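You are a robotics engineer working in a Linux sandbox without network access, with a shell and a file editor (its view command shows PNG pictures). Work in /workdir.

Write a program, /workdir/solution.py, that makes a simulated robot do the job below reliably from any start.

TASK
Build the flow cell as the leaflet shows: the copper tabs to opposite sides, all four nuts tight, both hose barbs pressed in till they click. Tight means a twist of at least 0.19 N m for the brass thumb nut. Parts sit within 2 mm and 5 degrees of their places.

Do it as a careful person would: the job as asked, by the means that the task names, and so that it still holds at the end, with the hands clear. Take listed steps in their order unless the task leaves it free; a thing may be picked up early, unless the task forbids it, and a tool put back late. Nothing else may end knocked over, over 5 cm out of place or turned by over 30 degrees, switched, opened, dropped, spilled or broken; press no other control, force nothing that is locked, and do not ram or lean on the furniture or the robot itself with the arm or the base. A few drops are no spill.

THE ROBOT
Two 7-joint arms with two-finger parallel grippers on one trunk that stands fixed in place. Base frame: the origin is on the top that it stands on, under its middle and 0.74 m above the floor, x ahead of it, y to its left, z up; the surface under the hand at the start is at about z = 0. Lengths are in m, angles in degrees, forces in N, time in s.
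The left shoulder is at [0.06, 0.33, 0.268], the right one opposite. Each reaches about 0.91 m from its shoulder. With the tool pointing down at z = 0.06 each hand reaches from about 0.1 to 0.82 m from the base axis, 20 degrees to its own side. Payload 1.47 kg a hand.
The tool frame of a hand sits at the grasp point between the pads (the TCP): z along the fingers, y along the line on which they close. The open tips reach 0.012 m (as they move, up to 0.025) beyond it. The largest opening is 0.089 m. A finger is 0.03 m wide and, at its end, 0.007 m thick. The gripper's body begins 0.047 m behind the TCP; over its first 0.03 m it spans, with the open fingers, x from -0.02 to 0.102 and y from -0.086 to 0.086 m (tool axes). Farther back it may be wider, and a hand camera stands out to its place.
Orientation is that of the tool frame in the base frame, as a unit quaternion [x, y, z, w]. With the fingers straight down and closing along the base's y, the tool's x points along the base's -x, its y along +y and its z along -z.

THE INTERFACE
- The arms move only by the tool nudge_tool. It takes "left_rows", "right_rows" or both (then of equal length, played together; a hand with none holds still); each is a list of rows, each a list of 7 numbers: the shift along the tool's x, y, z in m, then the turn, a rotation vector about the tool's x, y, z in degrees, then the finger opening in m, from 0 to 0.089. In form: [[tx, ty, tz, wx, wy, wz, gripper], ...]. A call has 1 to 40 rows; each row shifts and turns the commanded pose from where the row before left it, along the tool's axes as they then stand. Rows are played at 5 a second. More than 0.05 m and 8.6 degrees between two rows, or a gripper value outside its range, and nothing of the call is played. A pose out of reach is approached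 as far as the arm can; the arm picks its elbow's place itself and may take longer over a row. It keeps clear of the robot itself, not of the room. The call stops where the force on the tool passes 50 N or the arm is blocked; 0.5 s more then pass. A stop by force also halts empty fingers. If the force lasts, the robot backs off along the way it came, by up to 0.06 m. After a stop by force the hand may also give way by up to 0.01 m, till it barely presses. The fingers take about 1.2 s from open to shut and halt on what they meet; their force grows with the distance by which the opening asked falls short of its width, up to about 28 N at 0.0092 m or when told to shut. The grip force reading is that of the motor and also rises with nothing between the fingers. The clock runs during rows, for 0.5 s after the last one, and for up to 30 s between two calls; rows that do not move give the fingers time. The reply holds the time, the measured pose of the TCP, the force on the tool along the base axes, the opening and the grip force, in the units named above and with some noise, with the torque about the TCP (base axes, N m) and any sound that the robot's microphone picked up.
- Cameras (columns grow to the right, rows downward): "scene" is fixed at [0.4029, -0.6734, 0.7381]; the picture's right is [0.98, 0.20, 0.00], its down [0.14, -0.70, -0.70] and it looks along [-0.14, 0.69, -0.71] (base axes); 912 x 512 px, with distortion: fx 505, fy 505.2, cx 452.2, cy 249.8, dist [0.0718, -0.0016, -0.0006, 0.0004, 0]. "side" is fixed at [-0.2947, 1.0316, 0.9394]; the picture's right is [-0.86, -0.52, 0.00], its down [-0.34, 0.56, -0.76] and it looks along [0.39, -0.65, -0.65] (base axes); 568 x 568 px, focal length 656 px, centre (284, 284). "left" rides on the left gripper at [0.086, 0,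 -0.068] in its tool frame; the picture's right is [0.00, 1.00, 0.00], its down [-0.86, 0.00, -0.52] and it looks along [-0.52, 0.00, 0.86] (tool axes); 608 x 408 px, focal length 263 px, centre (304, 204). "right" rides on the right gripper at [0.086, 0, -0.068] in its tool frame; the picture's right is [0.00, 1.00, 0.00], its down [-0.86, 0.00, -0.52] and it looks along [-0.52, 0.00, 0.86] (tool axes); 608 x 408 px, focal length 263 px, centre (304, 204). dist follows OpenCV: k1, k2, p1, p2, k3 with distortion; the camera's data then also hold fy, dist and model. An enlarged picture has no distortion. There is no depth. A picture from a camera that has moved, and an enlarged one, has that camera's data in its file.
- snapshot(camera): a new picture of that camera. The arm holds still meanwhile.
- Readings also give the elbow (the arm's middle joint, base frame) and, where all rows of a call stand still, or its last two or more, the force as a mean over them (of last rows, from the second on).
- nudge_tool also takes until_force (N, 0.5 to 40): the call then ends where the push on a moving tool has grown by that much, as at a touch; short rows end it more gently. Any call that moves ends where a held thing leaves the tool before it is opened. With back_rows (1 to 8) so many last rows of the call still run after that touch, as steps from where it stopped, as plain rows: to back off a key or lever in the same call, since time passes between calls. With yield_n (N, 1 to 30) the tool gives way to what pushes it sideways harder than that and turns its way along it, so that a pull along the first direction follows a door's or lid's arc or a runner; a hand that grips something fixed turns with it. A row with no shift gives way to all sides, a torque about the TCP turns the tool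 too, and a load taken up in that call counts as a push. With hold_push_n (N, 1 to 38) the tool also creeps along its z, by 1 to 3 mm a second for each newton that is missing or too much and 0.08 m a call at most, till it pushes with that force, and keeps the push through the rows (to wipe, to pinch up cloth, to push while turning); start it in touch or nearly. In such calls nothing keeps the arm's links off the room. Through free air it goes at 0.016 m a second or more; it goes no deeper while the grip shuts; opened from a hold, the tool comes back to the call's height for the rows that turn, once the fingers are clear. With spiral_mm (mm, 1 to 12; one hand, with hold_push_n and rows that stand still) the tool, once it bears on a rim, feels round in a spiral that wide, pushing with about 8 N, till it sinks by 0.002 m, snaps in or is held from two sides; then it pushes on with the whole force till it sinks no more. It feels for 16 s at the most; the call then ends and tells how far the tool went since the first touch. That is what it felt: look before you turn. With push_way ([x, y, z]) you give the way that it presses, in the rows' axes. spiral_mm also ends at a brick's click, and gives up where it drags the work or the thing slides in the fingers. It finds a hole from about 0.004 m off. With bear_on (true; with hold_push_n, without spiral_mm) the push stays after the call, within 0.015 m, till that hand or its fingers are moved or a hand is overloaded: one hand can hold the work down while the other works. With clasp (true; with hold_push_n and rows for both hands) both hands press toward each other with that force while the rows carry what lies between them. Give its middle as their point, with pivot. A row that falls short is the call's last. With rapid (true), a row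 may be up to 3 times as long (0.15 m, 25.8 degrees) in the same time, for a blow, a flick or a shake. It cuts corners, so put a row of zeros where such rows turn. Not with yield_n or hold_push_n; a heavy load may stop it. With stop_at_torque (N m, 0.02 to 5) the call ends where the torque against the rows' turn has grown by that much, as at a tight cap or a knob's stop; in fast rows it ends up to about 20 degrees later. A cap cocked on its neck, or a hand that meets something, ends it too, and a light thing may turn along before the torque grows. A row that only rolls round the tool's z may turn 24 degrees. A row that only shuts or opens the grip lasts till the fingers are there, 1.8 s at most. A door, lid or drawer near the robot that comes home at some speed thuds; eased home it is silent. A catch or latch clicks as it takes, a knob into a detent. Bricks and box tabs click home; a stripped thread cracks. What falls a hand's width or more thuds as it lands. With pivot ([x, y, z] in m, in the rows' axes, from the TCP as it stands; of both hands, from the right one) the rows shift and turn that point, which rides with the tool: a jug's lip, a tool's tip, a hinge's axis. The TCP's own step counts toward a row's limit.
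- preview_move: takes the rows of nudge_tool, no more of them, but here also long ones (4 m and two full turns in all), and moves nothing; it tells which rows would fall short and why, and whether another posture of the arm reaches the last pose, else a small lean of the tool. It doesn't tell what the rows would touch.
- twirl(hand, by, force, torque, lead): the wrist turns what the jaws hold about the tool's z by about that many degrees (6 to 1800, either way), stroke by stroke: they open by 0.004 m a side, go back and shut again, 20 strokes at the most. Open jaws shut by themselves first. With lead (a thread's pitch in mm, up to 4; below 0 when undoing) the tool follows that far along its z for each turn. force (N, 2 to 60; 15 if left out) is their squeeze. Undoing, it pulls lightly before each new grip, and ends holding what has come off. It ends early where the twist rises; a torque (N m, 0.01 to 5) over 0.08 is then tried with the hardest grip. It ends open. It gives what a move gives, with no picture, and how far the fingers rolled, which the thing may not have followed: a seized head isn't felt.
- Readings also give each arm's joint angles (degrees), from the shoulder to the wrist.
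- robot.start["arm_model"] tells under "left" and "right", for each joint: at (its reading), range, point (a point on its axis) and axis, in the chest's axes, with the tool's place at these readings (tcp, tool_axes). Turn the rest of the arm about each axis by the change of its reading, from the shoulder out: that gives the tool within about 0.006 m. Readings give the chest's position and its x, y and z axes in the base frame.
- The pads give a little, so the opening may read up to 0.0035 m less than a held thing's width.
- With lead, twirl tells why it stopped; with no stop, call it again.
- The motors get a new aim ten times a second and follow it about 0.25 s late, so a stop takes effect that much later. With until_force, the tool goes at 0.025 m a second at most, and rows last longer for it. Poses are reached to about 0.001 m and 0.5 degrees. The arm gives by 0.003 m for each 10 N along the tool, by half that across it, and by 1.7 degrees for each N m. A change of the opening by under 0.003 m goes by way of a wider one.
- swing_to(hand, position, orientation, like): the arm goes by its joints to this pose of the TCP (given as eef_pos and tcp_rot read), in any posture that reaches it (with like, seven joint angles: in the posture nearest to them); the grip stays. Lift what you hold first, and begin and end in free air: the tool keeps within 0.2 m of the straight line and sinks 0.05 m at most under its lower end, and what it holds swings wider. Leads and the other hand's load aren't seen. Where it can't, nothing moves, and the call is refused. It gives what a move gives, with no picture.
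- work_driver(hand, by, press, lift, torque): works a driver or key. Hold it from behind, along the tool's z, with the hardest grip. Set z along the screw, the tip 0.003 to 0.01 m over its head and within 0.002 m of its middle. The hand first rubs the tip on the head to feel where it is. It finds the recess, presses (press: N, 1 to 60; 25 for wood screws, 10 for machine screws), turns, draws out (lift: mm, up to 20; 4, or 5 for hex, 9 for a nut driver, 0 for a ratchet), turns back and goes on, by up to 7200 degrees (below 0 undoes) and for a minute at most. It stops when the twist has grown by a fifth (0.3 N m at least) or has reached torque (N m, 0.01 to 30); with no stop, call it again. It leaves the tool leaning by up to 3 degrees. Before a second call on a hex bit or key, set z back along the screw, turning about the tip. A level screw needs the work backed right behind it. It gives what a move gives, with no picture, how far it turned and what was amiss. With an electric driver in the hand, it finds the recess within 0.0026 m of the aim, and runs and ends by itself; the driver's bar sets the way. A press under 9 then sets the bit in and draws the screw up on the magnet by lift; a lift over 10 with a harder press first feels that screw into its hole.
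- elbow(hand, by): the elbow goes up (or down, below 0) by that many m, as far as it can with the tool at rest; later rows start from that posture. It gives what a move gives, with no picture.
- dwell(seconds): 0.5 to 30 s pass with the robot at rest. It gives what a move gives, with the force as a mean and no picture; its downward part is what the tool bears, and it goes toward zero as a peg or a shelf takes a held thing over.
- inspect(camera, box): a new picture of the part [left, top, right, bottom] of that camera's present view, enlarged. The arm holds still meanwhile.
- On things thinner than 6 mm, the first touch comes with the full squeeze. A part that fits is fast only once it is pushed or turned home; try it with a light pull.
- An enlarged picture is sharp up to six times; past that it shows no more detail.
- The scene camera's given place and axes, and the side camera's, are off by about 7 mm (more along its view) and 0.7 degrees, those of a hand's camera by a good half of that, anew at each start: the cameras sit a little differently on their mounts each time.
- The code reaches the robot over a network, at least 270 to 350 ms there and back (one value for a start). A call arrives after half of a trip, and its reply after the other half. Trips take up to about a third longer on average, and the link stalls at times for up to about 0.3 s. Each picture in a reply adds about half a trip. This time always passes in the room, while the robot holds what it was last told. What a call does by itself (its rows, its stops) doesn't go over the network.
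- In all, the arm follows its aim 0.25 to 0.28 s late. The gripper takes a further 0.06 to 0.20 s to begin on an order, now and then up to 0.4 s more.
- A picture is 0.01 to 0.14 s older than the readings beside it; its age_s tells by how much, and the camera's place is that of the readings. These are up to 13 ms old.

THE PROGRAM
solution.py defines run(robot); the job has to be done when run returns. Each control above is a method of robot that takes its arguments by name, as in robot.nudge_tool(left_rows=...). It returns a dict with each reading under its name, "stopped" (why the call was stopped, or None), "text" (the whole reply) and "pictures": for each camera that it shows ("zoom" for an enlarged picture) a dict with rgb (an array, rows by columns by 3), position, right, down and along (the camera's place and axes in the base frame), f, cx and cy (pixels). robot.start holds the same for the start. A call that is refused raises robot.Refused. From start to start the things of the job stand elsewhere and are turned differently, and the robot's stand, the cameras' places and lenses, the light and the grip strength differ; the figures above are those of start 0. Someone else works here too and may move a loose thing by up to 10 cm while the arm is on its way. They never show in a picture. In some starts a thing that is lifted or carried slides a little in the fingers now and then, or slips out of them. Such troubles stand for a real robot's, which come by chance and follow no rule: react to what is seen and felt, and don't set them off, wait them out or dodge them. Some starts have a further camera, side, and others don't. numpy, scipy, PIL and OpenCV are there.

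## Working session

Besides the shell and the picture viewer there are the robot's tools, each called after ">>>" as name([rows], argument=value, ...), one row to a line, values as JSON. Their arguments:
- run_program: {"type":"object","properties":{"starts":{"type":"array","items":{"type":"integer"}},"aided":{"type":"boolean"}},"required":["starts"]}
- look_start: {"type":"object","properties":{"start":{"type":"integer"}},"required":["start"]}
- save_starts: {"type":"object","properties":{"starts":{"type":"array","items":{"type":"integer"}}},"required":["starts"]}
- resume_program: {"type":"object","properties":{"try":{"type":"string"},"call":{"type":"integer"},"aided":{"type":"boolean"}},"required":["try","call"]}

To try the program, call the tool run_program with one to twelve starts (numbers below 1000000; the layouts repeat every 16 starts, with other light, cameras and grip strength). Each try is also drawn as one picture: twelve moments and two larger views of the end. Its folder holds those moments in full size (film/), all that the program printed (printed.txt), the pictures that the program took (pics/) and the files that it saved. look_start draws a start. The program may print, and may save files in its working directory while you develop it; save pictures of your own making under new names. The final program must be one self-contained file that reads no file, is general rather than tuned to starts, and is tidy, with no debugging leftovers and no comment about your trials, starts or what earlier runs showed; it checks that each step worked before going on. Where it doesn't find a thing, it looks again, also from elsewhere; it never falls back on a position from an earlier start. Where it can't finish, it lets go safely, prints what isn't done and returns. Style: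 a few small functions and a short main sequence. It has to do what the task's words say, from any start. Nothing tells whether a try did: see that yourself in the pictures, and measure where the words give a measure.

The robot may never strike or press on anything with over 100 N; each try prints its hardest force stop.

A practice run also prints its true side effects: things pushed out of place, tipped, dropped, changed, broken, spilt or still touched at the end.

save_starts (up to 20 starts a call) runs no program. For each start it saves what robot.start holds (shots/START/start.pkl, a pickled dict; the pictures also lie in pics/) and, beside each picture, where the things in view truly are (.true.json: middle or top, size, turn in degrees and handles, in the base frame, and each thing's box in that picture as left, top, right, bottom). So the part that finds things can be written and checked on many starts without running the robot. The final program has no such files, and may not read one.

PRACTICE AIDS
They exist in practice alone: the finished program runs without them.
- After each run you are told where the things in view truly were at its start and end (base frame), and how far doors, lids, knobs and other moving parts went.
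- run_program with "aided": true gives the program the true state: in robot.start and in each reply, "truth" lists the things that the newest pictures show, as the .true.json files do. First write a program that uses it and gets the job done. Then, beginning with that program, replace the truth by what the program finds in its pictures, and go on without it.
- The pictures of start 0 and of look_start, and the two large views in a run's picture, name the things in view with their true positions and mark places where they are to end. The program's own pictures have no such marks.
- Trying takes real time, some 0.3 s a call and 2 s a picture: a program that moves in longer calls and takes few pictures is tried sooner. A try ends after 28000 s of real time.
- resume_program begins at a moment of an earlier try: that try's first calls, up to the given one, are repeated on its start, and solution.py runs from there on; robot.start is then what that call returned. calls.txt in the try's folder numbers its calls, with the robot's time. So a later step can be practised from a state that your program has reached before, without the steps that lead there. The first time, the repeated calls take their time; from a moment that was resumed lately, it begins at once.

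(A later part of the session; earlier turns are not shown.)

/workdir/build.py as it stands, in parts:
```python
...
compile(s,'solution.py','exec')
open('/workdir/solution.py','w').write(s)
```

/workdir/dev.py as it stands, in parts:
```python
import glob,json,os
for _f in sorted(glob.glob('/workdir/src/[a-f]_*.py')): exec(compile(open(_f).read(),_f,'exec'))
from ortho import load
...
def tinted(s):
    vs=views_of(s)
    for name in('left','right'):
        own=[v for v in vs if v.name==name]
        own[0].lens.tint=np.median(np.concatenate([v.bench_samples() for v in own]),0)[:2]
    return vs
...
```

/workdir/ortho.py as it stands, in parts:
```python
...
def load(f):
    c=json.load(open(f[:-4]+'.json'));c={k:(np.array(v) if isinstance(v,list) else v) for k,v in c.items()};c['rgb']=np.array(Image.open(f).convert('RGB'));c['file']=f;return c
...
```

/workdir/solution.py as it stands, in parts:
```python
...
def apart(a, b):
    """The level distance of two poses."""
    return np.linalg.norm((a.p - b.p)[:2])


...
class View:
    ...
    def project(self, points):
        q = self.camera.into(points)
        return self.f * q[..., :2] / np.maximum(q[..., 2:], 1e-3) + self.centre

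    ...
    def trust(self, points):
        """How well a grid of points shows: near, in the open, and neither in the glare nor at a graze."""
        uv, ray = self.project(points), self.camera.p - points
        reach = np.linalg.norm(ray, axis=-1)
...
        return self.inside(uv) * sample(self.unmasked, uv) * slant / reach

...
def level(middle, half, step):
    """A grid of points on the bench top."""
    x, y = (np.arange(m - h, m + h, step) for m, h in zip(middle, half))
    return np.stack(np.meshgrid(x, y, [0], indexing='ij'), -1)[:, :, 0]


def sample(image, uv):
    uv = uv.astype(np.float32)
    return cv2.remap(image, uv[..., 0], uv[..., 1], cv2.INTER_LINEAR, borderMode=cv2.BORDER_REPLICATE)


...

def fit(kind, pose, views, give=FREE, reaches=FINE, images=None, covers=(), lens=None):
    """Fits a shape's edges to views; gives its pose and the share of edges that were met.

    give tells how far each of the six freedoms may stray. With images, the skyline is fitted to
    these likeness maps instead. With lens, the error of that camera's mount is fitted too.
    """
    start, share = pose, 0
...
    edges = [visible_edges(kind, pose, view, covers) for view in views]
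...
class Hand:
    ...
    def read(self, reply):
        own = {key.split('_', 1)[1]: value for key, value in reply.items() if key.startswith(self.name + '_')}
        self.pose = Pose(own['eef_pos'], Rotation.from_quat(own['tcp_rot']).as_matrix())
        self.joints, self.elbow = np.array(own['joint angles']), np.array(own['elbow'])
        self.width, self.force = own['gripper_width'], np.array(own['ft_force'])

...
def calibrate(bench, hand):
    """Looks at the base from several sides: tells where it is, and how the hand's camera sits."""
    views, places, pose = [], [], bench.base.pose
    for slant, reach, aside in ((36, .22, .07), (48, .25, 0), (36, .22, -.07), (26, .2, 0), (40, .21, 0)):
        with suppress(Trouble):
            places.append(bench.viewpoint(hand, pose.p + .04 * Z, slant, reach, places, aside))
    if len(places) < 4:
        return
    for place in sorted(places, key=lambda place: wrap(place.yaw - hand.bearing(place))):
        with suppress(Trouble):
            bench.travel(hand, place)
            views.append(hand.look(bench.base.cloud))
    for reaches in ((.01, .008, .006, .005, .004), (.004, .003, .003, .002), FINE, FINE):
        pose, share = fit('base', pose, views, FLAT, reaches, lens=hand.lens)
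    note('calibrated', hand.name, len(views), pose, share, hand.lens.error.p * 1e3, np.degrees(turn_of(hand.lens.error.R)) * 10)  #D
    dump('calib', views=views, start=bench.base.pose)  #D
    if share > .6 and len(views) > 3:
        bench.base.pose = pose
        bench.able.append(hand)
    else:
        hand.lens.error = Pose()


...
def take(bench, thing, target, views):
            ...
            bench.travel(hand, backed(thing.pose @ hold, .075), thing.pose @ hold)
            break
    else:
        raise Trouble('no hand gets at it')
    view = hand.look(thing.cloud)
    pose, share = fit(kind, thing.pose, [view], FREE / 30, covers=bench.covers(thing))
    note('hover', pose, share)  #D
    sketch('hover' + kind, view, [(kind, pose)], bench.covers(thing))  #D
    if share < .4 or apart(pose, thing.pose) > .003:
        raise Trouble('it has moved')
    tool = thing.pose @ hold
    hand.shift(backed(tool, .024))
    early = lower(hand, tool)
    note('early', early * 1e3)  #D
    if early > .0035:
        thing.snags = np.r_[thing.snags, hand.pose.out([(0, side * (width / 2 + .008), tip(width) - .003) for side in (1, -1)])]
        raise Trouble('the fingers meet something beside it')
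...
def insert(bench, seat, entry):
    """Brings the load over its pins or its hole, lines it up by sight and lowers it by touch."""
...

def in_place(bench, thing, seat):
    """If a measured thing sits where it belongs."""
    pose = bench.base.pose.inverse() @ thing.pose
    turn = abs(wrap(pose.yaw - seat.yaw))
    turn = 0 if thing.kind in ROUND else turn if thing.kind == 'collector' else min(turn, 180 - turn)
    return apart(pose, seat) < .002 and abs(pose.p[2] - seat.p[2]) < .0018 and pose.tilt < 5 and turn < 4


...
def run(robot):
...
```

```bash
cd /workdir; cat > mock.py <<'E'
# kinematic stand-in for smoke tests: no physics; pictures are a flat map of the bench
import pickle,numpy as np,sys,cv2,os
from scipy.spatial.transform import Rotation as Rot
class Mock:
    class Refused(Exception): pass
    def __init__(s,n):
        s.start=pickle.load(open(f'/workdir/shots/{n}/start.pkl','rb'));s.r={k:v for k,v in s.start.items() if k not in('pictures','arm_model')};s.r['stopped']=None
        f=f'/tmp/flat{n}.npy'
        if not os.path.exists(f):
            import dev as D
            vs=D.tinted(n);G=D.level((.35,0),(.5,1.2),.001)+.012*D.Z;a=b=0
            for v in vs: w=v.trust(G)[...,None]**4;a=a+w*D.sample(v.rgb,v.project(G));b=b+w
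            np.save(f,(a/(b+1e-9)).astype('u1'))
        s.flat=np.load(f);s.m={}
        for h in('left','right'):
            p,R=s.pose(h);c=s.start['pictures'][h];s.m[h]=(R.T@(c['position']-p),R.T@np.c_[c['right'],c['down'],c['along']])
    def pose(s,h): return np.array(s.r[h+'_eef_pos']),Rot.from_quat(s.r[h+'_tcp_rot']).as_matrix()
    def nudge_tool(s,left_rows=None,right_rows=None,**kw):
        for h,rows in(('left',left_rows),('right',right_rows)):
            if not rows: continue
            assert len(rows)<=40
            p=np.array(s.r[h+'_eef_pos']);R=Rot.from_quat(s.r[h+'_tcp_rot'])
            for r in rows:
                assert np.linalg.norm(r[:3])<=.05 and np.linalg.norm(r[3:6])<=8.6 and 0<=r[6]<=.089,r
                p=p+R.apply(r[:3]);R=R*Rot.from_rotvec(r[3:6],degrees=True)
            s.r[h+'_eef_pos']=list(p);s.r[h+'_tcp_rot']=list(R.as_quat())
            if r[6]: s.r[h+'_gripper_width']=s.w=r[6]
            else: s.r[h+'_gripper_width']=s.w-.01
        return dict(s.r)
    def preview_move(s,**kw): return dict(text='every row is in reach')
    def swing_to(s,hand,position,orientation,like):
        s.r[hand+'_eef_pos']=position;s.r[hand+'_tcp_rot']=orientation;s.r[hand+'_joint angles']=like;return dict(s.r)
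    def pic(s,h,box=(0,0,608,408)):
        p,R=s.pose(h);p,R=p+R@s.m[h][0],R@s.m[h][1];k=608/(box[2]-box[0]);f,cx,cy=263.4*k,(304-box[0])*k,(204-box[1])*k
        u,v=np.meshgrid(np.arange(608)+.5,np.arange(408)+.5);d=np.dstack([(u-cx)/f,(v-cy)/f,u*0+1])@R.T;q=p+d*((.012-p[2])/np.minimum(d[...,2:],-1e-3))
        rgb=cv2.remap(s.flat,np.float32((q[...,1]+1.2)*1e3),np.float32((q[...,0]+.15)*1e3),1)
        return dict(rgb=rgb,position=p,right=R[:,0],down=R[:,1],along=R[:,2],f=f,cx=cx,cy=cy)
    def snapshot(s,camera): return dict(pictures={camera:s.pic(camera)})
    def inspect(s,camera,box): return dict(pictures={'zoom':s.pic(camera,box)})
    def twirl(s,**kw): return dict(s.r,text='',stopped='the twist',**{'fingers rolled':2400 if kw['torque']<.1 else 20})
    def dwell(s,**kw): return dict(s.r)
E
cat > smoke.sh <<'E'
mkdir -p /tmp/m && cd /tmp/m && rm -f log.txt *.jpg *.pkl && python3 -c "
import sys,re;sys.path.insert(0,'/workdir')
from mock import Mock
s=open('/workdir/solution.py').read()
s=re.sub(r'(share|seen) (>|<|<=) \.\d+',r'\1 \2 -1',s).replace('apart(pose, thing.pose) > .003','0').replace('def in_place(bench, thing, seat):','def in_place(bench, thing, seat):\n    return apart(bench.base.pose@seat,thing.pose)<.03').replace('lens=hand.lens','lens=None')
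open('s.py','w').write(s)
exec(compile(s,'s.py','exec'));run(Mock(${1:-0}))"
E
time timeout 570 sh smoke.sh; grep -v "     . nudge" /tmp/m/log.txt | cut -c1-170 | head -60
```

```text
putting in the washer: it is not seen in its place
Stopped: putting in the washer did not work. Not put in: washer, washer, washer, nut, nut, nut, nut, barb, barb. The nuts are not tight.
63 0s calibrated right 5 (311.4 80.8 -0.0 y89.8 t0.0) 0.108 [0. 0. 0.] [0. 0. 0.]
82 0s calibrated left 5 (312.8 79.9 -0.0 y89.5 t0.0) 0.123 [0. 0. 0.] [0. 0. 0.]
82 0s listed collector (442.5 420.0 13.0 y0.0 t0.0) 0.884
82 0s listed collector (440.0 335.0 13.0 y0.0 t0.0) 0.859
82 0s listed end plate (157.5 -167.5 0.0 y132.0 t0.0) 0.583
82 0s listed gasket (235.0 262.5 13.0 y12.0 t0.0) 0.697
82 0s listed gasket (437.5 250.0 13.0 y0.0 t0.0) 0.667
82 0s listed graphite (340.0 537.5 0.0 y156.0 t0.0) 0.954
82 0s listed graphite (592.5 445.0 0.0 y18.0 t0.0) 0.781
82 0s listed insulator (195.0 427.5 13.0 y12.0 t0.0) 0.877
82 0s listed membrane (177.5 510.0 13.0 y12.0 t0.0) 0.805
82 0s listed barb (437.5 -355.0 0.0 y0.0 t0.0) 0.875
82 0s listed barb (400.0 27.5 0.0 y0.0 t0.0) 0.714
82 0s listed nut (142.5 55.0 0.0 y0.0 t0.0) 0.486
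82 0s listed nut (422.5 85.0 0.0 y0.0 t0.0) 0.417
82 0s listed nut (412.5 135.0 0.0 y0.0 t0.0) 0.389
82 0s listed nut (352.5 205.0 0.0 y0.0 t0.0) 0.375
82 0s listed washer (490.0 -72.5 13.0 y0.0 t0.0) 0.407
82 0s listed washer (252.5 -37.5 13.0 y0.0 t0.0) 0.357
82 0s listed washer (485.0 15.0 13.0 y0.0 t0.0) 0.300
82 0s listed washer (210.0 -735.0 13.0 y0.0 t0.0) 0.283
85 0s sighted graphite [[-0.955 (340.0 535.0 0.0 y156.0 t0.0)] [-0.197 (390.0 527.5 13.0 y162.0 t0.0)] [-0.142 (292.5 552.5 0.0 y162.0 t0.0)]]
89 0s sighted graphite [[-0.948 (337.5 537.5 0.0 y156.0 t0.0)] [-0.150 (185.0 492.5 13.0 y102.0 t0.0)] [-0.132 (385.0 520.0 0.0 y162.0 t0.0)]]
90 0s measured [[(339.6 539.1 3.2 y155.6 t5.5) 0.361 graphite]]
90 0s plan left (0.0 0.0 26.3 y-0.0 t0.0) (337.1 539.3 29.4 y155.6 t5.5)
93 0s hover (340.0 539.7 3.6 y155.6 t5.5) 0.171
96 0s early -0.000
99 0s set down [2.586 (300.0 -90.0 0.0 y-120.0 t0.0)]
110 0s sighted graphite [[-0.760 (585.0 435.0 13.0 y18.0 t0.0)] [-0.209 (630.0 457.5 0.0 y12.0 t0.0)] [-0.063 (752.5 530.0 0.0 y90.0 t0.0)]]
114 0s sighted graphite [[-0.748 (592.5 442.5 0.0 y24.0 t0.0)] [-0.133 (545.0 425.0 13.0 y18.0 t0.0)] [-0.117 (640.0 460.0 0.0 y12.0 t0.0)]]
115 0s measured [[(599.5 444.4 -6.7 y15.3 t0.0) 0.372 graphite]]
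162 0s listed collector (442.5 420.0 13.0 y0.0 t0.0) 0.889
162 0s listed collector (440.0 335.0 13.0 y0.0 t0.0) 0.869
162 0s listed end plate (157.5 -167.5 0.0 y132.0 t0.0) 0.579
162 0s listed gasket (235.0 262.5 13.0 y12.0 t0.0) 0.702
162 0s listed gasket (437.5 250.0 13.0 y0.0 t0.0) 0.678
162 0s listed graphite (340.0 537.5 0.0 y156.0 t0.0) 0.959
162 0s listed graphite (592.5 445.0 0.0 y18.0 t0.0) 0.777
162 0s listed insulator (195.0 427.5 13.0 y12.0 t0.0) 0.869
162 0s listed membrane (175.0 510.0 13.0 y12.0 t0.0) 0.815
162 0s listed barb (437.5 -357.5 0.0 y0.0 t0.0) 0.911
162 0s listed barb (400.0 25.0 0.0 y0.0 t0.0) 0.777
162 0s listed nut (142.5 55.0 0.0 y0.0 t0.0) 0.465
162 0s listed nut (425.0 85.0 0.0 y0.0 t0.0) 0.408
162 0s listed nut (415.0 135.0 0.0 y0.0 t0.0) 0.388
162 0s listed nut (355.0 205.0 0.0 y0.0 t0.0) 0.387
162 0s listed washer (487.5 -72.5 13.0 y0.0 t0.0) 0.441
162 0s listed washer (252.5 -37.5 13.0 y0.0 t0.0) 0.360
162 0s listed washer (482.5 12.5 13.0 y0.0 t0.0) 0.333
162 0s listed washer (722.5 -232.5 13.0 y0.0 t0.0) 0.326
162 0s ==== collector (442.5 420.0 13.0 y0.0 t0.0)
169 0s sighted collector [[-0.946 (440.0 412.5 0.0 y0.0 t0.0)] [-0.317 (480.0 350.0 13.0 y-162.0 t0.0)] [-0.307 (487.5 430.0 13.0 y-162.0 t0.0)]]
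173 0s sighted collector [[-0.880 (445.0 420.0 13.0 y0.0 t0.0)] [-0.240 (495.0 427.5 13.0 y-162.0 t0.0)] [-0.187 (495.0 345.0 13.0 y-162.0 t0.0)]]
174 0s measured [[(443.5 418.8 8.2 y-0.6 t0.0) 0.331 collector]]
174 0s plan left (0.0 0.0 20.3 y-0.0 t0.0) (443.5 418.8 28.5 y-0.6 t0.0)
177 0s hover (443.3 418.1 7.6 y-0.4 t0.1) 0.286
180 0s early -0.000
186 0s cell collector (-1.3 -4.1 113.2 y1.0 t1.3) 0.203 moved 2.039 base (310.3 81.1 -0.0 y89.4 t0.0) 0.191
188 0s cell collector (0.7 1.3 73.1 y-0.3 t0.1) 0.080 moved 2.364 base (310.2 80.7 -0.0 y89.6 t0.0) 0.179
190 0s entry (-0.0 -0.0 64.0 y0.0 t0.0) [0. 0.]
real	1m52.604s
user	1m49.728s
sys	0m5.464s
```

```bash
cd /workdir && ls && wc -l src/* solution.py
```

```text
ba0.py
build.py
dbg.py
dev.py
exp1.py
exp2.py
exp3.py
kin.py
kin0.py
lg.sh
lib0.py
mock.py
mont.py
ortho.py
pics
runs
short.sh
shots
smoke.sh
solution.py
src
start0
t.py
t2.py
t3.py
t4.py
t5.py
truth.py
v
   180 src/a_geometry.py
   180 src/b_vision.py
    94 src/c_finding.py
   196 src/d_arm.py
   170 src/e_bench.py
   362 src/f_steps.py
    56 src/g_main.py
  1299 solution.py
  2537 total
```

```bash
cd /workdir && cat src/a_geometry.py src/b_vision.py
```

```text
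"""Builds the flow cell of the leaflet: nine plates, four washers, four nuts, two hose barbs.

Both hand cameras are calibrated on the cell's base. Every part is found by colour, measured by
fitting its outline to close pictures, measured again in the hand, put in by touch and checked.
"""
from contextlib import suppress
from functools import cached_property, lru_cache
from itertools import product

import cv2
import numpy as np
from scipy.spatial.transform import Rotation


class Trouble(Exception):
    """A step did not work out."""


# ---------------------------------------------------------------- shapes and poses

X, Y, Z = np.eye(3)


def mm(*rows):
    """Rounded prisms: x, y, half length, half width, corner radius, bottom, top."""
    return np.array(rows, float).reshape(-1, 7) / 1000


def disc(radius, bottom, top, x=0, y=0):
    return x, y, radius, radius, radius, bottom, top


def sheet(thickness):
    return 0, 0, 44, 26, 3, 0, thickness


def pin_holes(thickness):
    return [disc(2.9, 0, thickness, *pin) for pin in PINS]


PINS = [(35.2, 0), (-35.2, 0)]
STUDS = [(52.4, 33.2), (-52.4, -33.2), (52.4, -33.2), (-52.4, 33.2)]
PORTS = [(17, 0), (-17, 0)]
SOLIDS = {
    'base': mm((0, 0, 74.8, 54.4, 0, 0, 15.6), (0, 0, 44, 26, 0, 15.6, 19),
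               *[disc(2.4, 19, 69, *pin) for pin in PINS], *[disc(3, 15.6, 94.5, *stud) for stud in STUDS]),
    'collector': mm(sheet(3), (59, 0, 15, 10, 0, 0, 3)),
    'graphite': mm(sheet(12)),
    'gasket': mm(sheet(2.5)),
    'membrane': mm(sheet(4)),
    'insulator': mm(sheet(5)),
    'end plate': mm((0, 0, 65, 45, 6, 0, 12), (0, 0, 30, 17, 3, 12, 26)),
    'washer': mm(disc(8, 0, 8)),
    'nut': mm(disc(12.8, 0, 13)),
    'barb': mm(disc(7, 9, 21), disc(2.6, 0, 9), disc(3.6, 21, 30.6), disc(2.6, 30.6, 34.5)),
}
HOLES = {
    'collector': mm(*pin_holes(3), disc(2, 0, 3, 65)),
    'graphite': mm(*pin_holes(12)),
    'gasket': mm(*pin_holes(2.5), (0, 0, 25, 17, 0, 0, 2.5)),
    'membrane': mm(*pin_holes(4), (0, 0, 23, 15, 0, 3.5, 4)),
    'insulator': mm(*pin_holes(5)),
    'end plate': mm(*pin_holes(12), *[disc(3.7, 0, 12, *stud) for stud in STUDS], *[disc(2.7, 12, 26, *port) for port in PORTS]),
    'washer': mm(disc(3.4, 0, 8)),
    'nut': mm(disc(3.3, 0, 13)),
}
ROUND = ('washer', 'nut', 'barb')


def unit(v):
    return v / np.maximum(np.linalg.norm(v, axis=-1, keepdims=True), 1e-12)


def rot(axis, degrees):
    """Rotation matrices about the x, y or z axis."""
    angle = np.radians(np.asarray(degrees, float))
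    i = 'xyz'.index(axis)
    j, k = (i + 1) % 3, (i + 2) % 3
    R = np.zeros(angle.shape + (3, 3))
    R[..., i, i] = 1
    R[..., j, j] = R[..., k, k] = np.cos(angle)
    R[..., k, j], R[..., j, k] = np.sin(angle), -np.sin(angle)
    return R


def turned(vector):
    return Rotation.from_rotvec(vector).as_matrix()


def turn_of(R):
    return Rotation.from_matrix(R).as_rotvec()


class Pose:
    """A frame: its origin p and its axes, the columns of R."""

    def __init__(self, p=(0, 0, 0), R=np.eye(3)):
        self.p, self.R = np.array(p, float), np.array(R, float)

    def __matmul__(self, other):
        return Pose(self.out(other.p), self.R @ other.R)

    def __add__(self, shift):
        return Pose(self.p + shift, self.R)

    def inverse(self):
        return Pose(-self.p @ self.R, self.R.T)

    def out(self, points):
        return np.asarray(points) @ self.R.T + self.p

    def into(self, points):
        return (points - self.p) @ self.R

    def nudged(self, twist):
        return Pose(self.p + twist[:3], turned(twist[3:]) @ self.R)

    @property
    def yaw(self):
        return np.degrees(np.arctan2(self.R[1, 0], self.R[0, 0]))

    @property
    def tilt(self):
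        return np.degrees(np.arccos(min(1, abs(self.R[2, 2]))))


def apart(a, b):
    """The level distance of two poses."""
    return np.linalg.norm((a.p - b.p)[:2])


def distance(prisms, points):
    """The signed distance from points to the nearest of some prisms."""
    x, y, a, b, r, bottom, top = prisms.T
    u, v = np.abs(points[..., :1] - x) - a + r, np.abs(points[..., 1:2] - y) - b + r
    side = np.hypot(np.maximum(u, 0), np.maximum(v, 0)) + np.minimum(np.maximum(u, v), 0) - r
    rise = np.maximum(bottom - points[..., 2:], points[..., 2:] - top)
    return (np.hypot(np.maximum(side, 0), np.maximum(rise, 0)) + np.minimum(np.maximum(side, rise), 0)).min(-1)


def corners(prisms):
    return np.array([(x + i * a, y + j * b, z) for x, y, a, b, _, *ends in prisms
                     for i, j, z in product((1, -1), (1, -1), ends)])


@lru_cache(None)
def rim(prism):
    """Points round a prism's outline with their outward normals."""
    x, y, a, b, r = prism[:5]
    points, normals = [], []
    for k, (sx, sy) in enumerate(((1, 1), (-1, 1), (-1, -1), (1, -1))):
        corner = np.array([x + sx * (a - r), y + sy * (b - r), 0])
        for angle in 90 * (k + np.linspace(0, 1, 2 * int(3 + r * 300) + 1)[1::2]) if r else ():
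            normals.append(rot('z', angle) @ X)
            points.append(corner + r * normals[-1])
        normal, length = rot('z', 90 * k + 90) @ X, 2 * ((a, b)[k % 2] - r)
        for s in np.linspace(0, length, 2 * int(length / .0025) + 1)[1::2]:
            normals.append(normal)
            points.append(corner + r * normal + s * np.cross(Z, normal))
    return np.array(points), np.array(normals)


@lru_cache(None)
def cloud(kind):
    """Points all over a shape."""
    points = []
    for prism in SOLIDS[kind]:
        outline, centre = rim(tuple(prism))[0][::2], prism[:2] @ [X, Y]
        points += [outline + height * Z for height in np.arange(prism[6], prism[5] - 1e-6, -.012)]
        points += [centre + (outline - centre) * s + prism[6] * Z for s in np.arange(0, 1, .007 / prism[3])]
    return np.concatenate(points)


def middle(kind):
    return SOLIDS[kind][:, 6].max() / 2 * Z


def levelled(pose):
    """A pose set level, if it is nearly so."""
    return Pose(pose.p, rot('z', pose.yaw)) if pose.R[2, 2] > .996 else pose


# ---------------------------------------------------------------- pictures

class Lens:
    """What is known of a hand's camera: how it really sits, and the bench top's tint in it."""

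    def __init__(self):
        self.error, self.tint = Pose(), np.zeros(2)


class View:
    """A picture of a hand's camera, with the finger frames that may hide things in it."""

    def __init__(self, picture, lens, fingers=()):
        axes = Rotation.from_matrix(np.c_[picture['right'], picture['down'], picture['along']]).as_matrix()
        self.told, self.lens, self.fingers = Pose(picture['position'], axes), lens, fingers
        self.f, self.centre = picture['f'], np.array([picture['cx'], picture['cy']]) - .5
        self.rgb = picture['rgb']

    @property
    def camera(self):
        return self.told @ self.lens.error

    def project(self, points):
        q = self.camera.into(points)
        return self.f * q[..., :2] / np.maximum(q[..., 2:], 1e-3) + self.centre

    def inside(self, uv, margin=2):
        return np.all((uv > margin) & (uv < np.array(self.rgb.shape[1::-1]) - 1 - margin), -1)

    @cached_property
    def shades(self):
        return cv2.GaussianBlur(np.log(self.rgb.astype(np.float32) + 25), (0, 0), .7)

    @cached_property
    def colours(self):
        """Red over green, green over blue and brightness, as logarithms."""
        light = np.log(cv2.GaussianBlur(self.rgb.astype(np.float32), (0, 0), .5) + 8)
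        return np.dstack([-np.diff(light), light.max(2)])

    @cached_property
    def tones(self):
        """The colours against that of the bench top."""
        seen = self.bench_samples()
        seen = seen[np.argsort(np.linalg.norm(seen[:, :2] - self.lens.tint, axis=1))[:len(seen) // 3]]
        return self.colours - np.float32([*self.lens.tint, np.median(seen[:, 2])])

    @cached_property
    def unmasked(self):
        """Where the picture shows something other than the gripper."""
        mask = np.ones(self.rgb.shape[:2], np.float32)
        mask[int(.92 * len(mask)):] = 0
        for frame, prisms in self.fingers:
            for prism in prisms:
                outline = self.project(frame.out(corners(prism[None] + mm((0, 0, 3, 3, 0, -3, 3)))))
                cv2.fillConvexPoly(mask, cv2.convexHull(outline.astype(np.int32)), 0)
        return mask

    def trust(self, points):
        """How well a grid of points shows: near, in the open, and neither in the glare nor at a graze."""
        uv, ray = self.project(points), self.camera.p - points
        reach = np.linalg.norm(ray, axis=-1)
        slant = np.interp(np.degrees(np.arccos(ray[..., 2] / reach)), (24, 41, 55, 62), (.03, 1, 1, 0))
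        return self.inside(uv) * sample(self.unmasked, uv) * slant / reach

    def bench_samples(self):
        points = level((.3, self.camera.p[1]), (.25, .5), .005)
        return sample(self.colours, self.project(points))[self.trust(points) > .5]


def level(middle, half, step):
    """A grid of points on the bench top."""
    x, y = (np.arange(m - h, m + h, step) for m, h in zip(middle, half))
    return np.stack(np.meshgrid(x, y, [0], indexing='ij'), -1)[:, :, 0]


def sample(image, uv):
    uv = uv.astype(np.float32)
    return cv2.remap(image, uv[..., 0], uv[..., 1], cv2.INTER_LINEAR, borderMode=cv2.BORDER_REPLICATE)


def contour(kind, eye):
    """The edges of a shape as seen from eye: points, tangents, outward normals, and if they are skyline."""
    edges = []
    for prism in SOLIDS[kind]:
        points, normals = rim(tuple(prism))
        tangents, faces = np.cross(Z, normals), np.sum((eye - points) * normals, 1) > 0
        edges += [(points + prism[6] * Z, tangents, normals, ~faces),
                  (points[faces] + prism[5] * Z, tangents[faces], normals[faces], faces[faces])]
        heights = np.linspace(prism[5], prism[6], 2 * int((prism[6] - prism[5]) / .002) + 1)[1::2, None] * Z
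        for i in np.flatnonzero(faces != np.roll(faces, 1)) if prism[4] == prism[2] else ():
            normal, ones = unit(normals[i] + normals[i - 1]), np.ones((len(heights), 1))
            edges.append((prism[:2] @ [X, Y] + prism[4] * normal + heights, ones * Z, ones * normal, ones[:, 0] > 0))
    for prism in HOLES.get(kind, ()):
        points, normals = rim(tuple(prism))
        edges.append((points + prism[6] * Z, np.cross(Z, normals), -normals, np.zeros(len(points), bool)))
    return [np.concatenate(column) for column in zip(*edges)]


def hidden(points, eye, prisms):
    """Which points lie behind some prisms."""
    steps = np.r_[.001, .002:.02:.002, .02:.11:.004][:, None]
    return distance(prisms, points[:, None] + unit(eye - points)[:, None] * steps).min(1) < -.0002


def visible_edges(kind, pose, view, covers=()):
    """The edges of a thing that a view shows, in the thing's frame."""
    eye = view.camera.p
    edges = contour(kind, pose.into(eye))
    world = pose.out(edges[0])
    seen = view.inside(view.project(world)) & ~hidden(edges[0], pose.into(eye), SOLIDS[kind])
    for frame, prisms in (*view.fingers, *covers):
        seen &= ~hidden(frame.into(world), frame.into(eye), prisms)
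    return [column[seen] for column in edges]


def edge_offsets(view, image, pose, edges, reach):
    """How far (m) the picture's edges lie from the given ones, their strength, and how a shift shows."""
    points = pose.out(edges[0])
    uv, q = view.project(points), view.camera.into(points)
    across = unit(view.project(pose.out(edges[0] + 1e-4 * edges[1])) - uv)[:, ::-1] * [1, -1]
    across *= np.sign(np.sum((view.project(pose.out(edges[0] + 1e-4 * edges[2])) - uv) * across, 1))[:, None]
    pixel = q[:, 2] / view.f
    span = max(reach / np.median(pixel), 1.5)
    steps = np.arange(-np.ceil(span) - 2, np.ceil(span) + 3)
    profile = sample(image, uv[:, None] + across[:, None] * steps[:, None])
    slope = profile[:, :-2] - profile[:, 2:]
    slope = np.linalg.norm(slope, axis=2) if image.ndim == 3 else np.maximum(slope, 0)
    before, middle, after = slope[:, :-2], slope[:, 1:-1], slope[:, 2:]
    peaks = np.sqrt(middle) * (middle > before) * (middle >= after) * np.exp(-.7 * (steps[2:-2] / span) ** 2)
    best = np.arange(len(uv)), peaks.argmax(1)
    fine = .5 * (after - before)[best] / np.maximum((2 * middle - before - after)[best], 1e-6)
    strength = np.where(peaks[best] > 0, middle[best], 0)
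    pull = np.c_[across, -np.sum(across * q[:, :2], 1) / q[:, 2]]
    return (steps[2:-2][best[1]] + np.clip(fine, -1, 1)) * pixel, strength, pull, pixel


FREE = np.array([.05, .05, .05, .5, .5, .5])
FLAT = np.array([.05, .05, 1e-5, 1e-5, 1e-5, .5])
FINE = (.002, .0015, .001, .001, .0006, .0006, .0005)


def fit(kind, pose, views, give=FREE, reaches=FINE, images=None, covers=(), lens=None):
    """Fits a shape's edges to views; gives its pose and the share of edges that were met.

    give tells how far each of the six freedoms may stray. With images, the skyline is fitted to
    these likeness maps instead. With lens, the error of that camera's mount is fitted too.
    """
    start, share = pose, 0
    shown = images or [view.shades for view in views]
    edges = [visible_edges(kind, pose, view, covers) for view in views]
    edges = [[column[e[3]] for column in e] if images else e for e in edges]
    prior = 1 / np.r_[give, np.repeat((.005, .01) if lens else (1e-6, 1e-6), 3)] ** 2
    for reach in reaches:
        rows = []
        for view, image, edge in zip(views, shown, edges):
            if len(edge[0]):
                offset, strength, pull, pixel = edge_offsets(view, image, pose, edge, reach)
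                points, camera = pose.out(edge[0]), view.camera
                push = pull @ camera.R.T
                rows.append(np.c_[offset, strength, pixel, push, np.cross(points - pose.p, push),
                                  -pull, -np.cross(camera.into(points), pull)])
        if not rows:
            return pose, 0
        offset, strength, pixel, jacobian = np.split(np.concatenate(rows), [1, 2, 3], 1)
        offset, strength, pixel = offset[:, 0], strength[:, 0], pixel[:, 0]
        error = lens.error if lens else Pose()
        drift = np.r_[pose.p - start.p, turn_of(pose.R @ start.R.T), error.p, turn_of(error.R)]
        step = np.zeros(12)
        for scale in (reach, reach / 2, reach / 4, reach / 4):
            scale = np.maximum(scale, .5 * pixel)
            weight = np.minimum(strength / .15, 1) / (1 + ((offset - jacobian @ step) / scale) ** 2) ** 2 / (3 * scale) ** 2
            weighted = jacobian.T * weight
            step = np.linalg.solve(weighted @ jacobian + np.diag(prior), weighted @ offset - prior * drift)
        pose = pose.nudged(step[:6])
        if lens:
            lens.error = lens.error @ Pose(step[6:9], turned(step[9:]))
        share = np.mean((np.abs(offset) < np.maximum(.0004, pixel)) & (strength > .06))
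    return pose, share
```

```bash
cd /workdir && cat src/c_finding.py src/d_arm.py
```

```text
# ---------------------------------------------------------------- finding things by colour

CELL = .0025
DARK, WHITE = ((-.1, .06), (-.12, .04), (-3, -.7)), ((0, .08), (-.02, .08), (.35, 2))
COLOURS = {'collector': ((.35, .62), (.38, .6), (-.8, 1)), 'gasket': ((.7, 1.1), (.05, .3), (-.5, 1)),
           'membrane': ((.1, .33), (.75, 1.4), (-.3, 1)), 'nut': ((.1, .33), (.75, 1.4), (-.7, 1)),
           'end plate': ((-.8, -.5), (-.65, -.45), (-.7, 1)), 'graphite': DARK, 'washer': DARK, 'barb': DARK,
           'insulator': WHITE, 'base': WHITE,
           'rack': ((-.45, -.2), (-.36, -.15), (-1, .3)), 'bench': ((0, 0), (0, 0), (-.25, .15))}
SECTIONS = {'base': .018, 'graphite': .01, 'end plate': .01, 'washer': .005, 'nut': .008, 'barb': .015}
WINDOWS = {'gasket': (.025, .017), 'membrane': (.023, .015), 'end plate': (.03, .017)}


def likeness(view, *kinds):
    """How much each pixel looks like one of some kinds of things, from 0 to 1."""
    likes = []
    for kind in kinds:
        low, high = np.float32(COLOURS[kind]).T
        slack = np.float32([.05, .05, .2] if kind == 'bench' else [.1, .15, .25])
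        likes.append(np.exp(-np.sum((np.maximum(np.maximum(low - view.tones, view.tones - high), 0) / slack) ** 2, -1)))
    return np.max(likes, 0)


def overlay(views, points, *kinds):
    """The likeness of a grid of points, as all views together have it."""
    trust = np.array([view.trust(points) for view in views])
    likes = [sample(likeness(view, *kinds), view.project(points)) for view in views]
    return np.float32(np.sum(trust * likes, 0) / (trust.sum(0) + .01))


@lru_cache(None)
def template(kind, yaw):
    """A filter that answers to the cross section of a part."""
    steps, height = CELL * np.arange(-36, 37), SECTIONS.get(kind, .002)
    points = np.stack(np.meshgrid(steps, steps, [height], indexing='ij'), -1)[:, :, 0] @ rot('z', yaw)
    gap = distance(SOLIDS[kind][(SOLIDS[kind][:, 5] < height) & (height < SOLIDS[kind][:, 6])], points)
    window = np.all(np.abs(points[..., :2]) < WINDOWS.get(kind, 0), -1)
    solid, ring = (gap < 0) & ~window, (gap > .005) & (gap < .013) | window
    return np.float32(solid / solid.sum() - 1.5 * ring / ring.sum())


def spot(kind, views, grid, heights=(0, .013)):
    """The places of a kind of thing on a part of the bench, the likeliest first, each with its score."""
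    tried, scores, found = [], [], []
    for height in heights:
        likes, factor = overlay(views, grid + (height + SECTIONS.get(kind, .002)) * Z, kind), 1
        if COLOURS[kind] is DARK and kind in ROUND:
            stem = cv2.dilate(overlay(views, grid + (height + .03) * Z, kind), np.ones((3, 3)))
            factor = .5 + stem if kind == 'barb' else 1 - stem * (len(views) > 1)
        for yaw in range(0, 1 if kind in ROUND else 360 if kind == 'collector' else 180, 6):
            tried.append(Pose(height * Z, rot('z', yaw)))
            scores.append(cv2.filter2D(likes, -1, template(kind, yaw)) * factor)
    best, which = np.max(scores, 0), np.argmax(scores, 0)
    if kind in (*ROUND, 'base') and max(heights) < .02:
        best *= 1 - np.minimum(4 * cv2.blur(overlay(views, grid, 'rack', 'end plate'), (25, 25) if kind in ROUND else (51, 51)), .7)
    while best.max() > .12 and len(found) < 40:
        at = np.unravel_index(best.argmax(), best.shape)
        found.append((best[at], tried[which[at]] + grid[at]))
        best[np.linalg.norm(grid - grid[at], axis=2) < (.02 if kind in ROUND else .05)] = 0
    return found


def estimate(kind, rough, wide, close, covers):
    """Fits a part's pose, first to its colour, then to its edges; a round one may also lean or lie."""
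    maps, found = [likeness(view, kind) for view in wide], []
    leans = [rot('z', yaw) @ rot('y', tilt) for tilt in (35, 90) for yaw in range(0, 360, 45)]
    for lean in [np.eye(3)] + leans * (kind in ROUND):
        pose = rough @ Pose(middle(kind) - lean @ middle(kind), lean)
        give = FREE if found or kind not in ROUND else FREE * [1, 1, 1, .01, .01, .01]
        pose = fit(kind, pose, wide, give, (.012, .01, .008, .006, .004, .003, .003), maps, covers)[0]
        pose = fit(kind, pose, close, give, (.003, .003, .002), covers=covers)[0]
        pose, share = fit(kind, pose, close, FREE, covers=covers)
        found.append((share - .05 * bool(found), pose))
        if share > .7:
            break
    share, pose = max(found, key=lambda item: item[0])
    return levelled(pose), share


def bulky(views, grid):
    """How high the big things round the work may stand: they rise steeply from the bench top that shows."""
    floor = cv2.blur(overlay(views, grid, 'bench', 'rack', 'end plate', 'gasket', 'collector', 'membrane'), (3, 3)) > .45
    labels = cv2.connectedComponents(np.uint8(floor), connectivity=4)[1]
    depth = CELL * cv2.distanceTransform(np.uint8(labels != np.bincount(labels[floor]).argmax()), cv2.DIST_L2, 5)
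    near = CELL * cv2.distanceTransform(np.uint8(depth < .064), cv2.DIST_L2, 5) < .09
    return np.minimum(2.4 * depth, .28) * near


def clutter(views, kind, pose):
    """Low things round a part on the bench top: where no view shows that top."""
    grid = level(pose.p[:2], (.08, .08), CELL) + .005 * Z
    clear = np.max([sample(likeness(view, 'bench'), view.project(grid)) * (view.trust(grid) > .1) for view in views], 0)
    points = grid[(clear < .45) & (pose.out(middle(kind))[2] < middle(kind)[2] + .007)] + .005 * Z
    return points[distance(SOLIDS[kind], pose.into(points)) > .007]
# ---------------------------------------------------------------- arms

UPPER_ARM, FOREARM, WRIST = np.array([(.0525, 0, .293), (.3425, 0, .0775), (.076, 0, -.247)])
OPEN = .089


def down(yaw, lean=0):
    """The tool pointing down, its camera looking toward yaw, leaning about the line on which it closes."""
    return rot('z', yaw) @ np.diag([-1., 1, -1]) @ rot('y', lean)


def wrap(degrees):
    return (degrees + 180) % 360 - 180


def tip(width):
    """How far the finger tips reach beyond the TCP."""
    return np.sqrt(.055 ** 2 - (width / 2 - .009) ** 2) - .03


def fingers(width):
    """The fingers as prisms in the tool frame."""
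    half, end = 500 * width, 1000 * tip(width)
    parts = ((3.5, 3.5, end - 10, end), (5.5, 5.5, end - 26, end - 10), (12, 14, -47, end - 26))
    return mm(*[(0, side * (half + y), 15, b, 0, low, high) for side in (1, -1) for y, b, low, high in parts])


def gripper(width):
    """The fingers, the gripper's body, the camera and the wrist."""
    return np.r_[fingers(width), mm((0, 0, 20, 86, 0, -80, -47), (85, 0, 17, 47, 0, -100, -50),
                                    (30, 0, 68, 45, 20, -140, -72), disc(45, -290, -140))]


def inverse_kinematics(pose):
    """The postures of a right arm with its shoulder at the origin that reach a pose, and their elbows."""
    roll = np.tile(np.arange(-174, 175, 3.), 2)
    side = np.repeat([1, -1], len(roll) // 2)
    hand = pose.R @ np.diag([1., -1, -1]) @ rot('z', roll)
    wrist, axis = pose.p - hand @ WRIST, hand[:, :, 1]
    a, b = np.linalg.norm(UPPER_ARM), np.linalg.norm(FOREARM)
    with np.errstate(invalid='ignore'):
        bend = np.arccos((np.sum(wrist ** 2, 1) - a * a - b * b) / (2 * a * b))
        bend = 90 + np.degrees(bend - np.arctan2(*UPPER_ARM[::-2]) + np.arctan2(*FOREARM[::-2]))
        span = rot('y', 90 - bend) @ UPPER_ARM + FOREARM
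        flat = wrist - axis * np.sum(wrist * axis, 1)[:, None]
        cosine = span[:, :1] / np.linalg.norm(flat, axis=1)[:, None]
        along = unit(flat) * cosine + np.cross(axis, unit(flat)) * side[:, None] * np.sqrt(1 - cosine ** 2)
        up = (wrist - along * span[:, :1]) / span[:, 2:]
        fore = np.stack([along, np.cross(up, along), up], -1)
        upper, M = fore @ rot('y', 90 - bend), fore.transpose(0, 2, 1) @ hand
        angles = np.degrees([np.arctan2(upper[:, 1, 2], upper[:, 0, 2]), np.arccos(np.clip(upper[:, 2, 2], -1, 1)),
                             np.arctan2(upper[:, 2, 1], -upper[:, 2, 0]), np.radians(bend),
                             np.arctan2(M[:, 2, 1], M[:, 1, 1]), np.arctan2(M[:, 0, 2], M[:, 0, 0]) + np.pi / 2,
                             np.radians(roll)]).T
        angles = np.r_[angles, angles * [1, -1, 1, 1, 1, 1, 1] + [180, 0, 180, 0, 0, 0, 0]]
        return wrap(angles), np.tile(upper @ UPPER_ARM, (2, 1))


class Hand:
    """One arm with its gripper and its camera."""

    def __init__(self, robot, name):
        self.robot, self.name, self.lens = robot, name, Lens()
        model, self.picture = robot.start['arm_model'][name], robot.start['pictures'][name]
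        self.shoulder = np.add(robot.start['chest position'], model['point'][0])
        self.limits = np.array(model['range']).T
        self.side = 1 if name == 'left' else -1
        self.read(robot.start)
        self.aim, self.grip, self.clicked = self.pose, min(self.width, OPEN), False
        self.mount = self.pose.inverse() @ View(self.picture, self.lens).told

    def read(self, reply):
        own = {key.split('_', 1)[1]: value for key, value in reply.items() if key.startswith(self.name + '_')}
        self.pose = Pose(own['eef_pos'], Rotation.from_quat(own['tcp_rot']).as_matrix())
        self.joints, self.elbow = np.array(own['joint angles']), np.array(own['elbow'])
        self.width, self.force = own['gripper_width'], np.array(own['ft_force'])

    def call(self, control, aim=None, **arguments):
        """Uses a control that moves the arm, and keeps track of the pose that the arm was told."""
        try:
            reply = getattr(self.robot, control)(**arguments)
        except self.robot.Refused as refusal:
            raise Trouble(f'{control} was refused: {refusal}')
        self.read(reply)
        self.clicked = 'snap' in str(reply.get('heard'))
        if aim is None or reply['stopped']:
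            aim = self.pose
        self.aim = aim.nudged(.35 * np.r_[self.pose.p - aim.p, turn_of(self.pose.R @ aim.R.T)])
        return reply

    def postures(self, pose):
        """The postures that reach a pose, the easiest first, and how awkward they are."""
        angles, elbows = inverse_kinematics(pose + -self.shoulder)
        angles[:, ::2] *= -self.side
        with np.errstate(invalid='ignore'):
            margins = np.minimum(angles - self.limits[0], self.limits[1] - angles)
            fine = (margins.min(1) > 3) & (angles[:, 3] < 154) & (elbows[:, 2] > -.02)
        angles, margins, elbows = angles[fine], margins[fine], elbows[fine]
        cost = np.sum(np.maximum(1 - margins / 25, 0) ** 2, 1) * 3 + (.3 - elbows[:, 2]) * 3
        cost += np.abs(angles[:, 4]) / 90 + np.abs(angles[:, 2]) / 200
        return angles[np.argsort(cost)], np.sort(cost)

    def strain(self, *poses):
        """How awkward the hardest of some poses is."""
        return max(min(self.postures(pose)[1], default=np.inf) for pose in poses)

    def rows(self, path, step, turn=8.5):
        """The rows that lead along a path, each with the pose that it ends in."""
        rows, at = [], self.aim
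        for goal in path:
            shift, angle = goal.p - at.p, turn_of(at.R.T @ goal.R)
            count = int(max(np.linalg.norm(shift) / step, np.degrees(np.linalg.norm(angle)) / turn) + 1)
            for _ in range(count):
                row = [*(shift @ at.R / count).tolist(), *np.degrees(angle / count).tolist(), self.grip]
                at = Pose(at.p + shift / count, at.R @ turned(angle / count))
                rows.append((row, at))
        return rows

    def can(self, *path):
        """If the arm gets along a path from where it stands."""
        text = self.robot.preview_move(**{self.name + '_rows': [row for row, _ in self.rows(path, 1, 170)]})['text']
        note('preview', text[:400]) if 'every row is in reach' not in text else None  #D
        return 'every row is in reach' in text

    def move(self, *path, step=.045, **options):
        """Goes straight from pose to pose; tells why it stopped, if it did."""
        rows = self.rows([*path, path[-1]], step)
        for first in range(0, len(rows), 40):
            batch, poses = zip(*rows[first:first + 40])
            reply = self.call('nudge_tool', poses[-1], **{self.name + '_rows': list(batch)}, **options)
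            if reply['stopped']:
                return reply['stopped']

    def shift(self, *path, step=.045):
        """A move through free air, which nothing should stop."""
        stopped = self.move(*path, step=step)
        if stopped:
            raise Trouble(f'the {self.name} hand was {stopped}')

        self.grip = float(np.clip(opening, 0, OPEN))
        self.call('nudge_tool', self.aim, **{self.name + '_rows': [[0] * 6 + [self.grip]] * 2})

    def swing(self, pose, posture):
        """Changes the arm's posture on the way to a pose, in stages so that the tool strays little."""
        joints, route = self.joints, self.route(pose, 0)
        stages = int(np.abs(posture - joints).max() / 70) + 1
        for stage in range(1, stages + 1):
            goal = route[(len(route) - 1) * stage // stages]
            like = joints + (posture - joints) * stage / stages
            self.call('swing_to', goal, hand=self.name, position=goal.p.tolist(), like=like.tolist(),
                      orientation=Rotation.from_matrix(goal.R).as_quat().tolist())

    def bearing(self, pose):
        return np.degrees(np.arctan2(*(pose.p - self.shoulder)[1::-1]))

    def route(self, goal, height):
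        """A way to goal at some height: round the arm's column, the wrist turning the way that it has room."""
        start = self.aim
        ends = [Pose([*pose.p[:2], max(pose.p[2], height)], pose.R) for pose in (start, goal)]
        sweep = self.bearing(goal) - self.bearing(start)
        spin = wrap(goal.yaw - start.yaw) + np.array([0, 360, -360])
        spin = spin[np.argmin(np.abs(self.joints[6] + self.side * (spin - sweep)))]
        lean = turn_of(start.R.T @ rot('z', -spin) @ goal.R)
        least = min(.27, *[np.linalg.norm((end.p - self.shoulder)[:2]) for end in ends])
        path = []
        for s in np.linspace(0, 1, 2 + int(max(apart(start, goal) / .04, np.hypot(spin, np.degrees(np.linalg.norm(lean))) / 8))):
            p = ends[0].p * (1 - s) + ends[1].p * s
            out = (p - self.shoulder) * [1, 1, 0]
            p += unit(out) * max(least - np.linalg.norm(out), 0)
            path.append(Pose(p, rot('z', spin * s) @ start.R @ turned(lean * s)))
        return path + [goal]

    def tucked(self, pose):
        """A pose drawn up and in toward the arm's column, where the arm has room to swing."""
        out = (pose.p - self.shoulder) * [1, 1, 0]
        return Pose(self.shoulder + unit(out) * np.clip(np.linalg.norm(out), .23, .34) - .02 * Z, pose.R)

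    def facing(self, target, yaw, slant, reach):
        """The tool pose whose camera sees target toward yaw, slant degrees from straight down."""
        R = down(yaw, np.degrees(np.arccos(self.mount.R[2, 2])) - slant)
        return Pose(target - R @ self.mount.out(reach * Z), R)

    def look(self, points=None):
        """Takes a picture, enlarged round some points if they are given."""
        if points is None:
            picture = self.robot.snapshot(camera=self.name)['pictures'][self.name]
        else:
            frame = View(self.picture, self.lens)
            frame.told = self.pose @ self.mount
            uv, size = frame.project(points), np.array(frame.rgb.shape[1::-1])
            half = size / 2 * np.clip(np.max((np.ptp(uv, axis=0) + 30) / size), 1 / 5, 1)
            middle = np.clip((uv.min(0) + uv.max(0)) / 2, half, size - half)
            box = np.r_[middle - half, middle + half].tolist()
            picture = self.robot.inspect(camera=self.name, box=box)['pictures']['zoom']
        return View(picture, self.lens, [(self.pose, fingers(self.width))])
```

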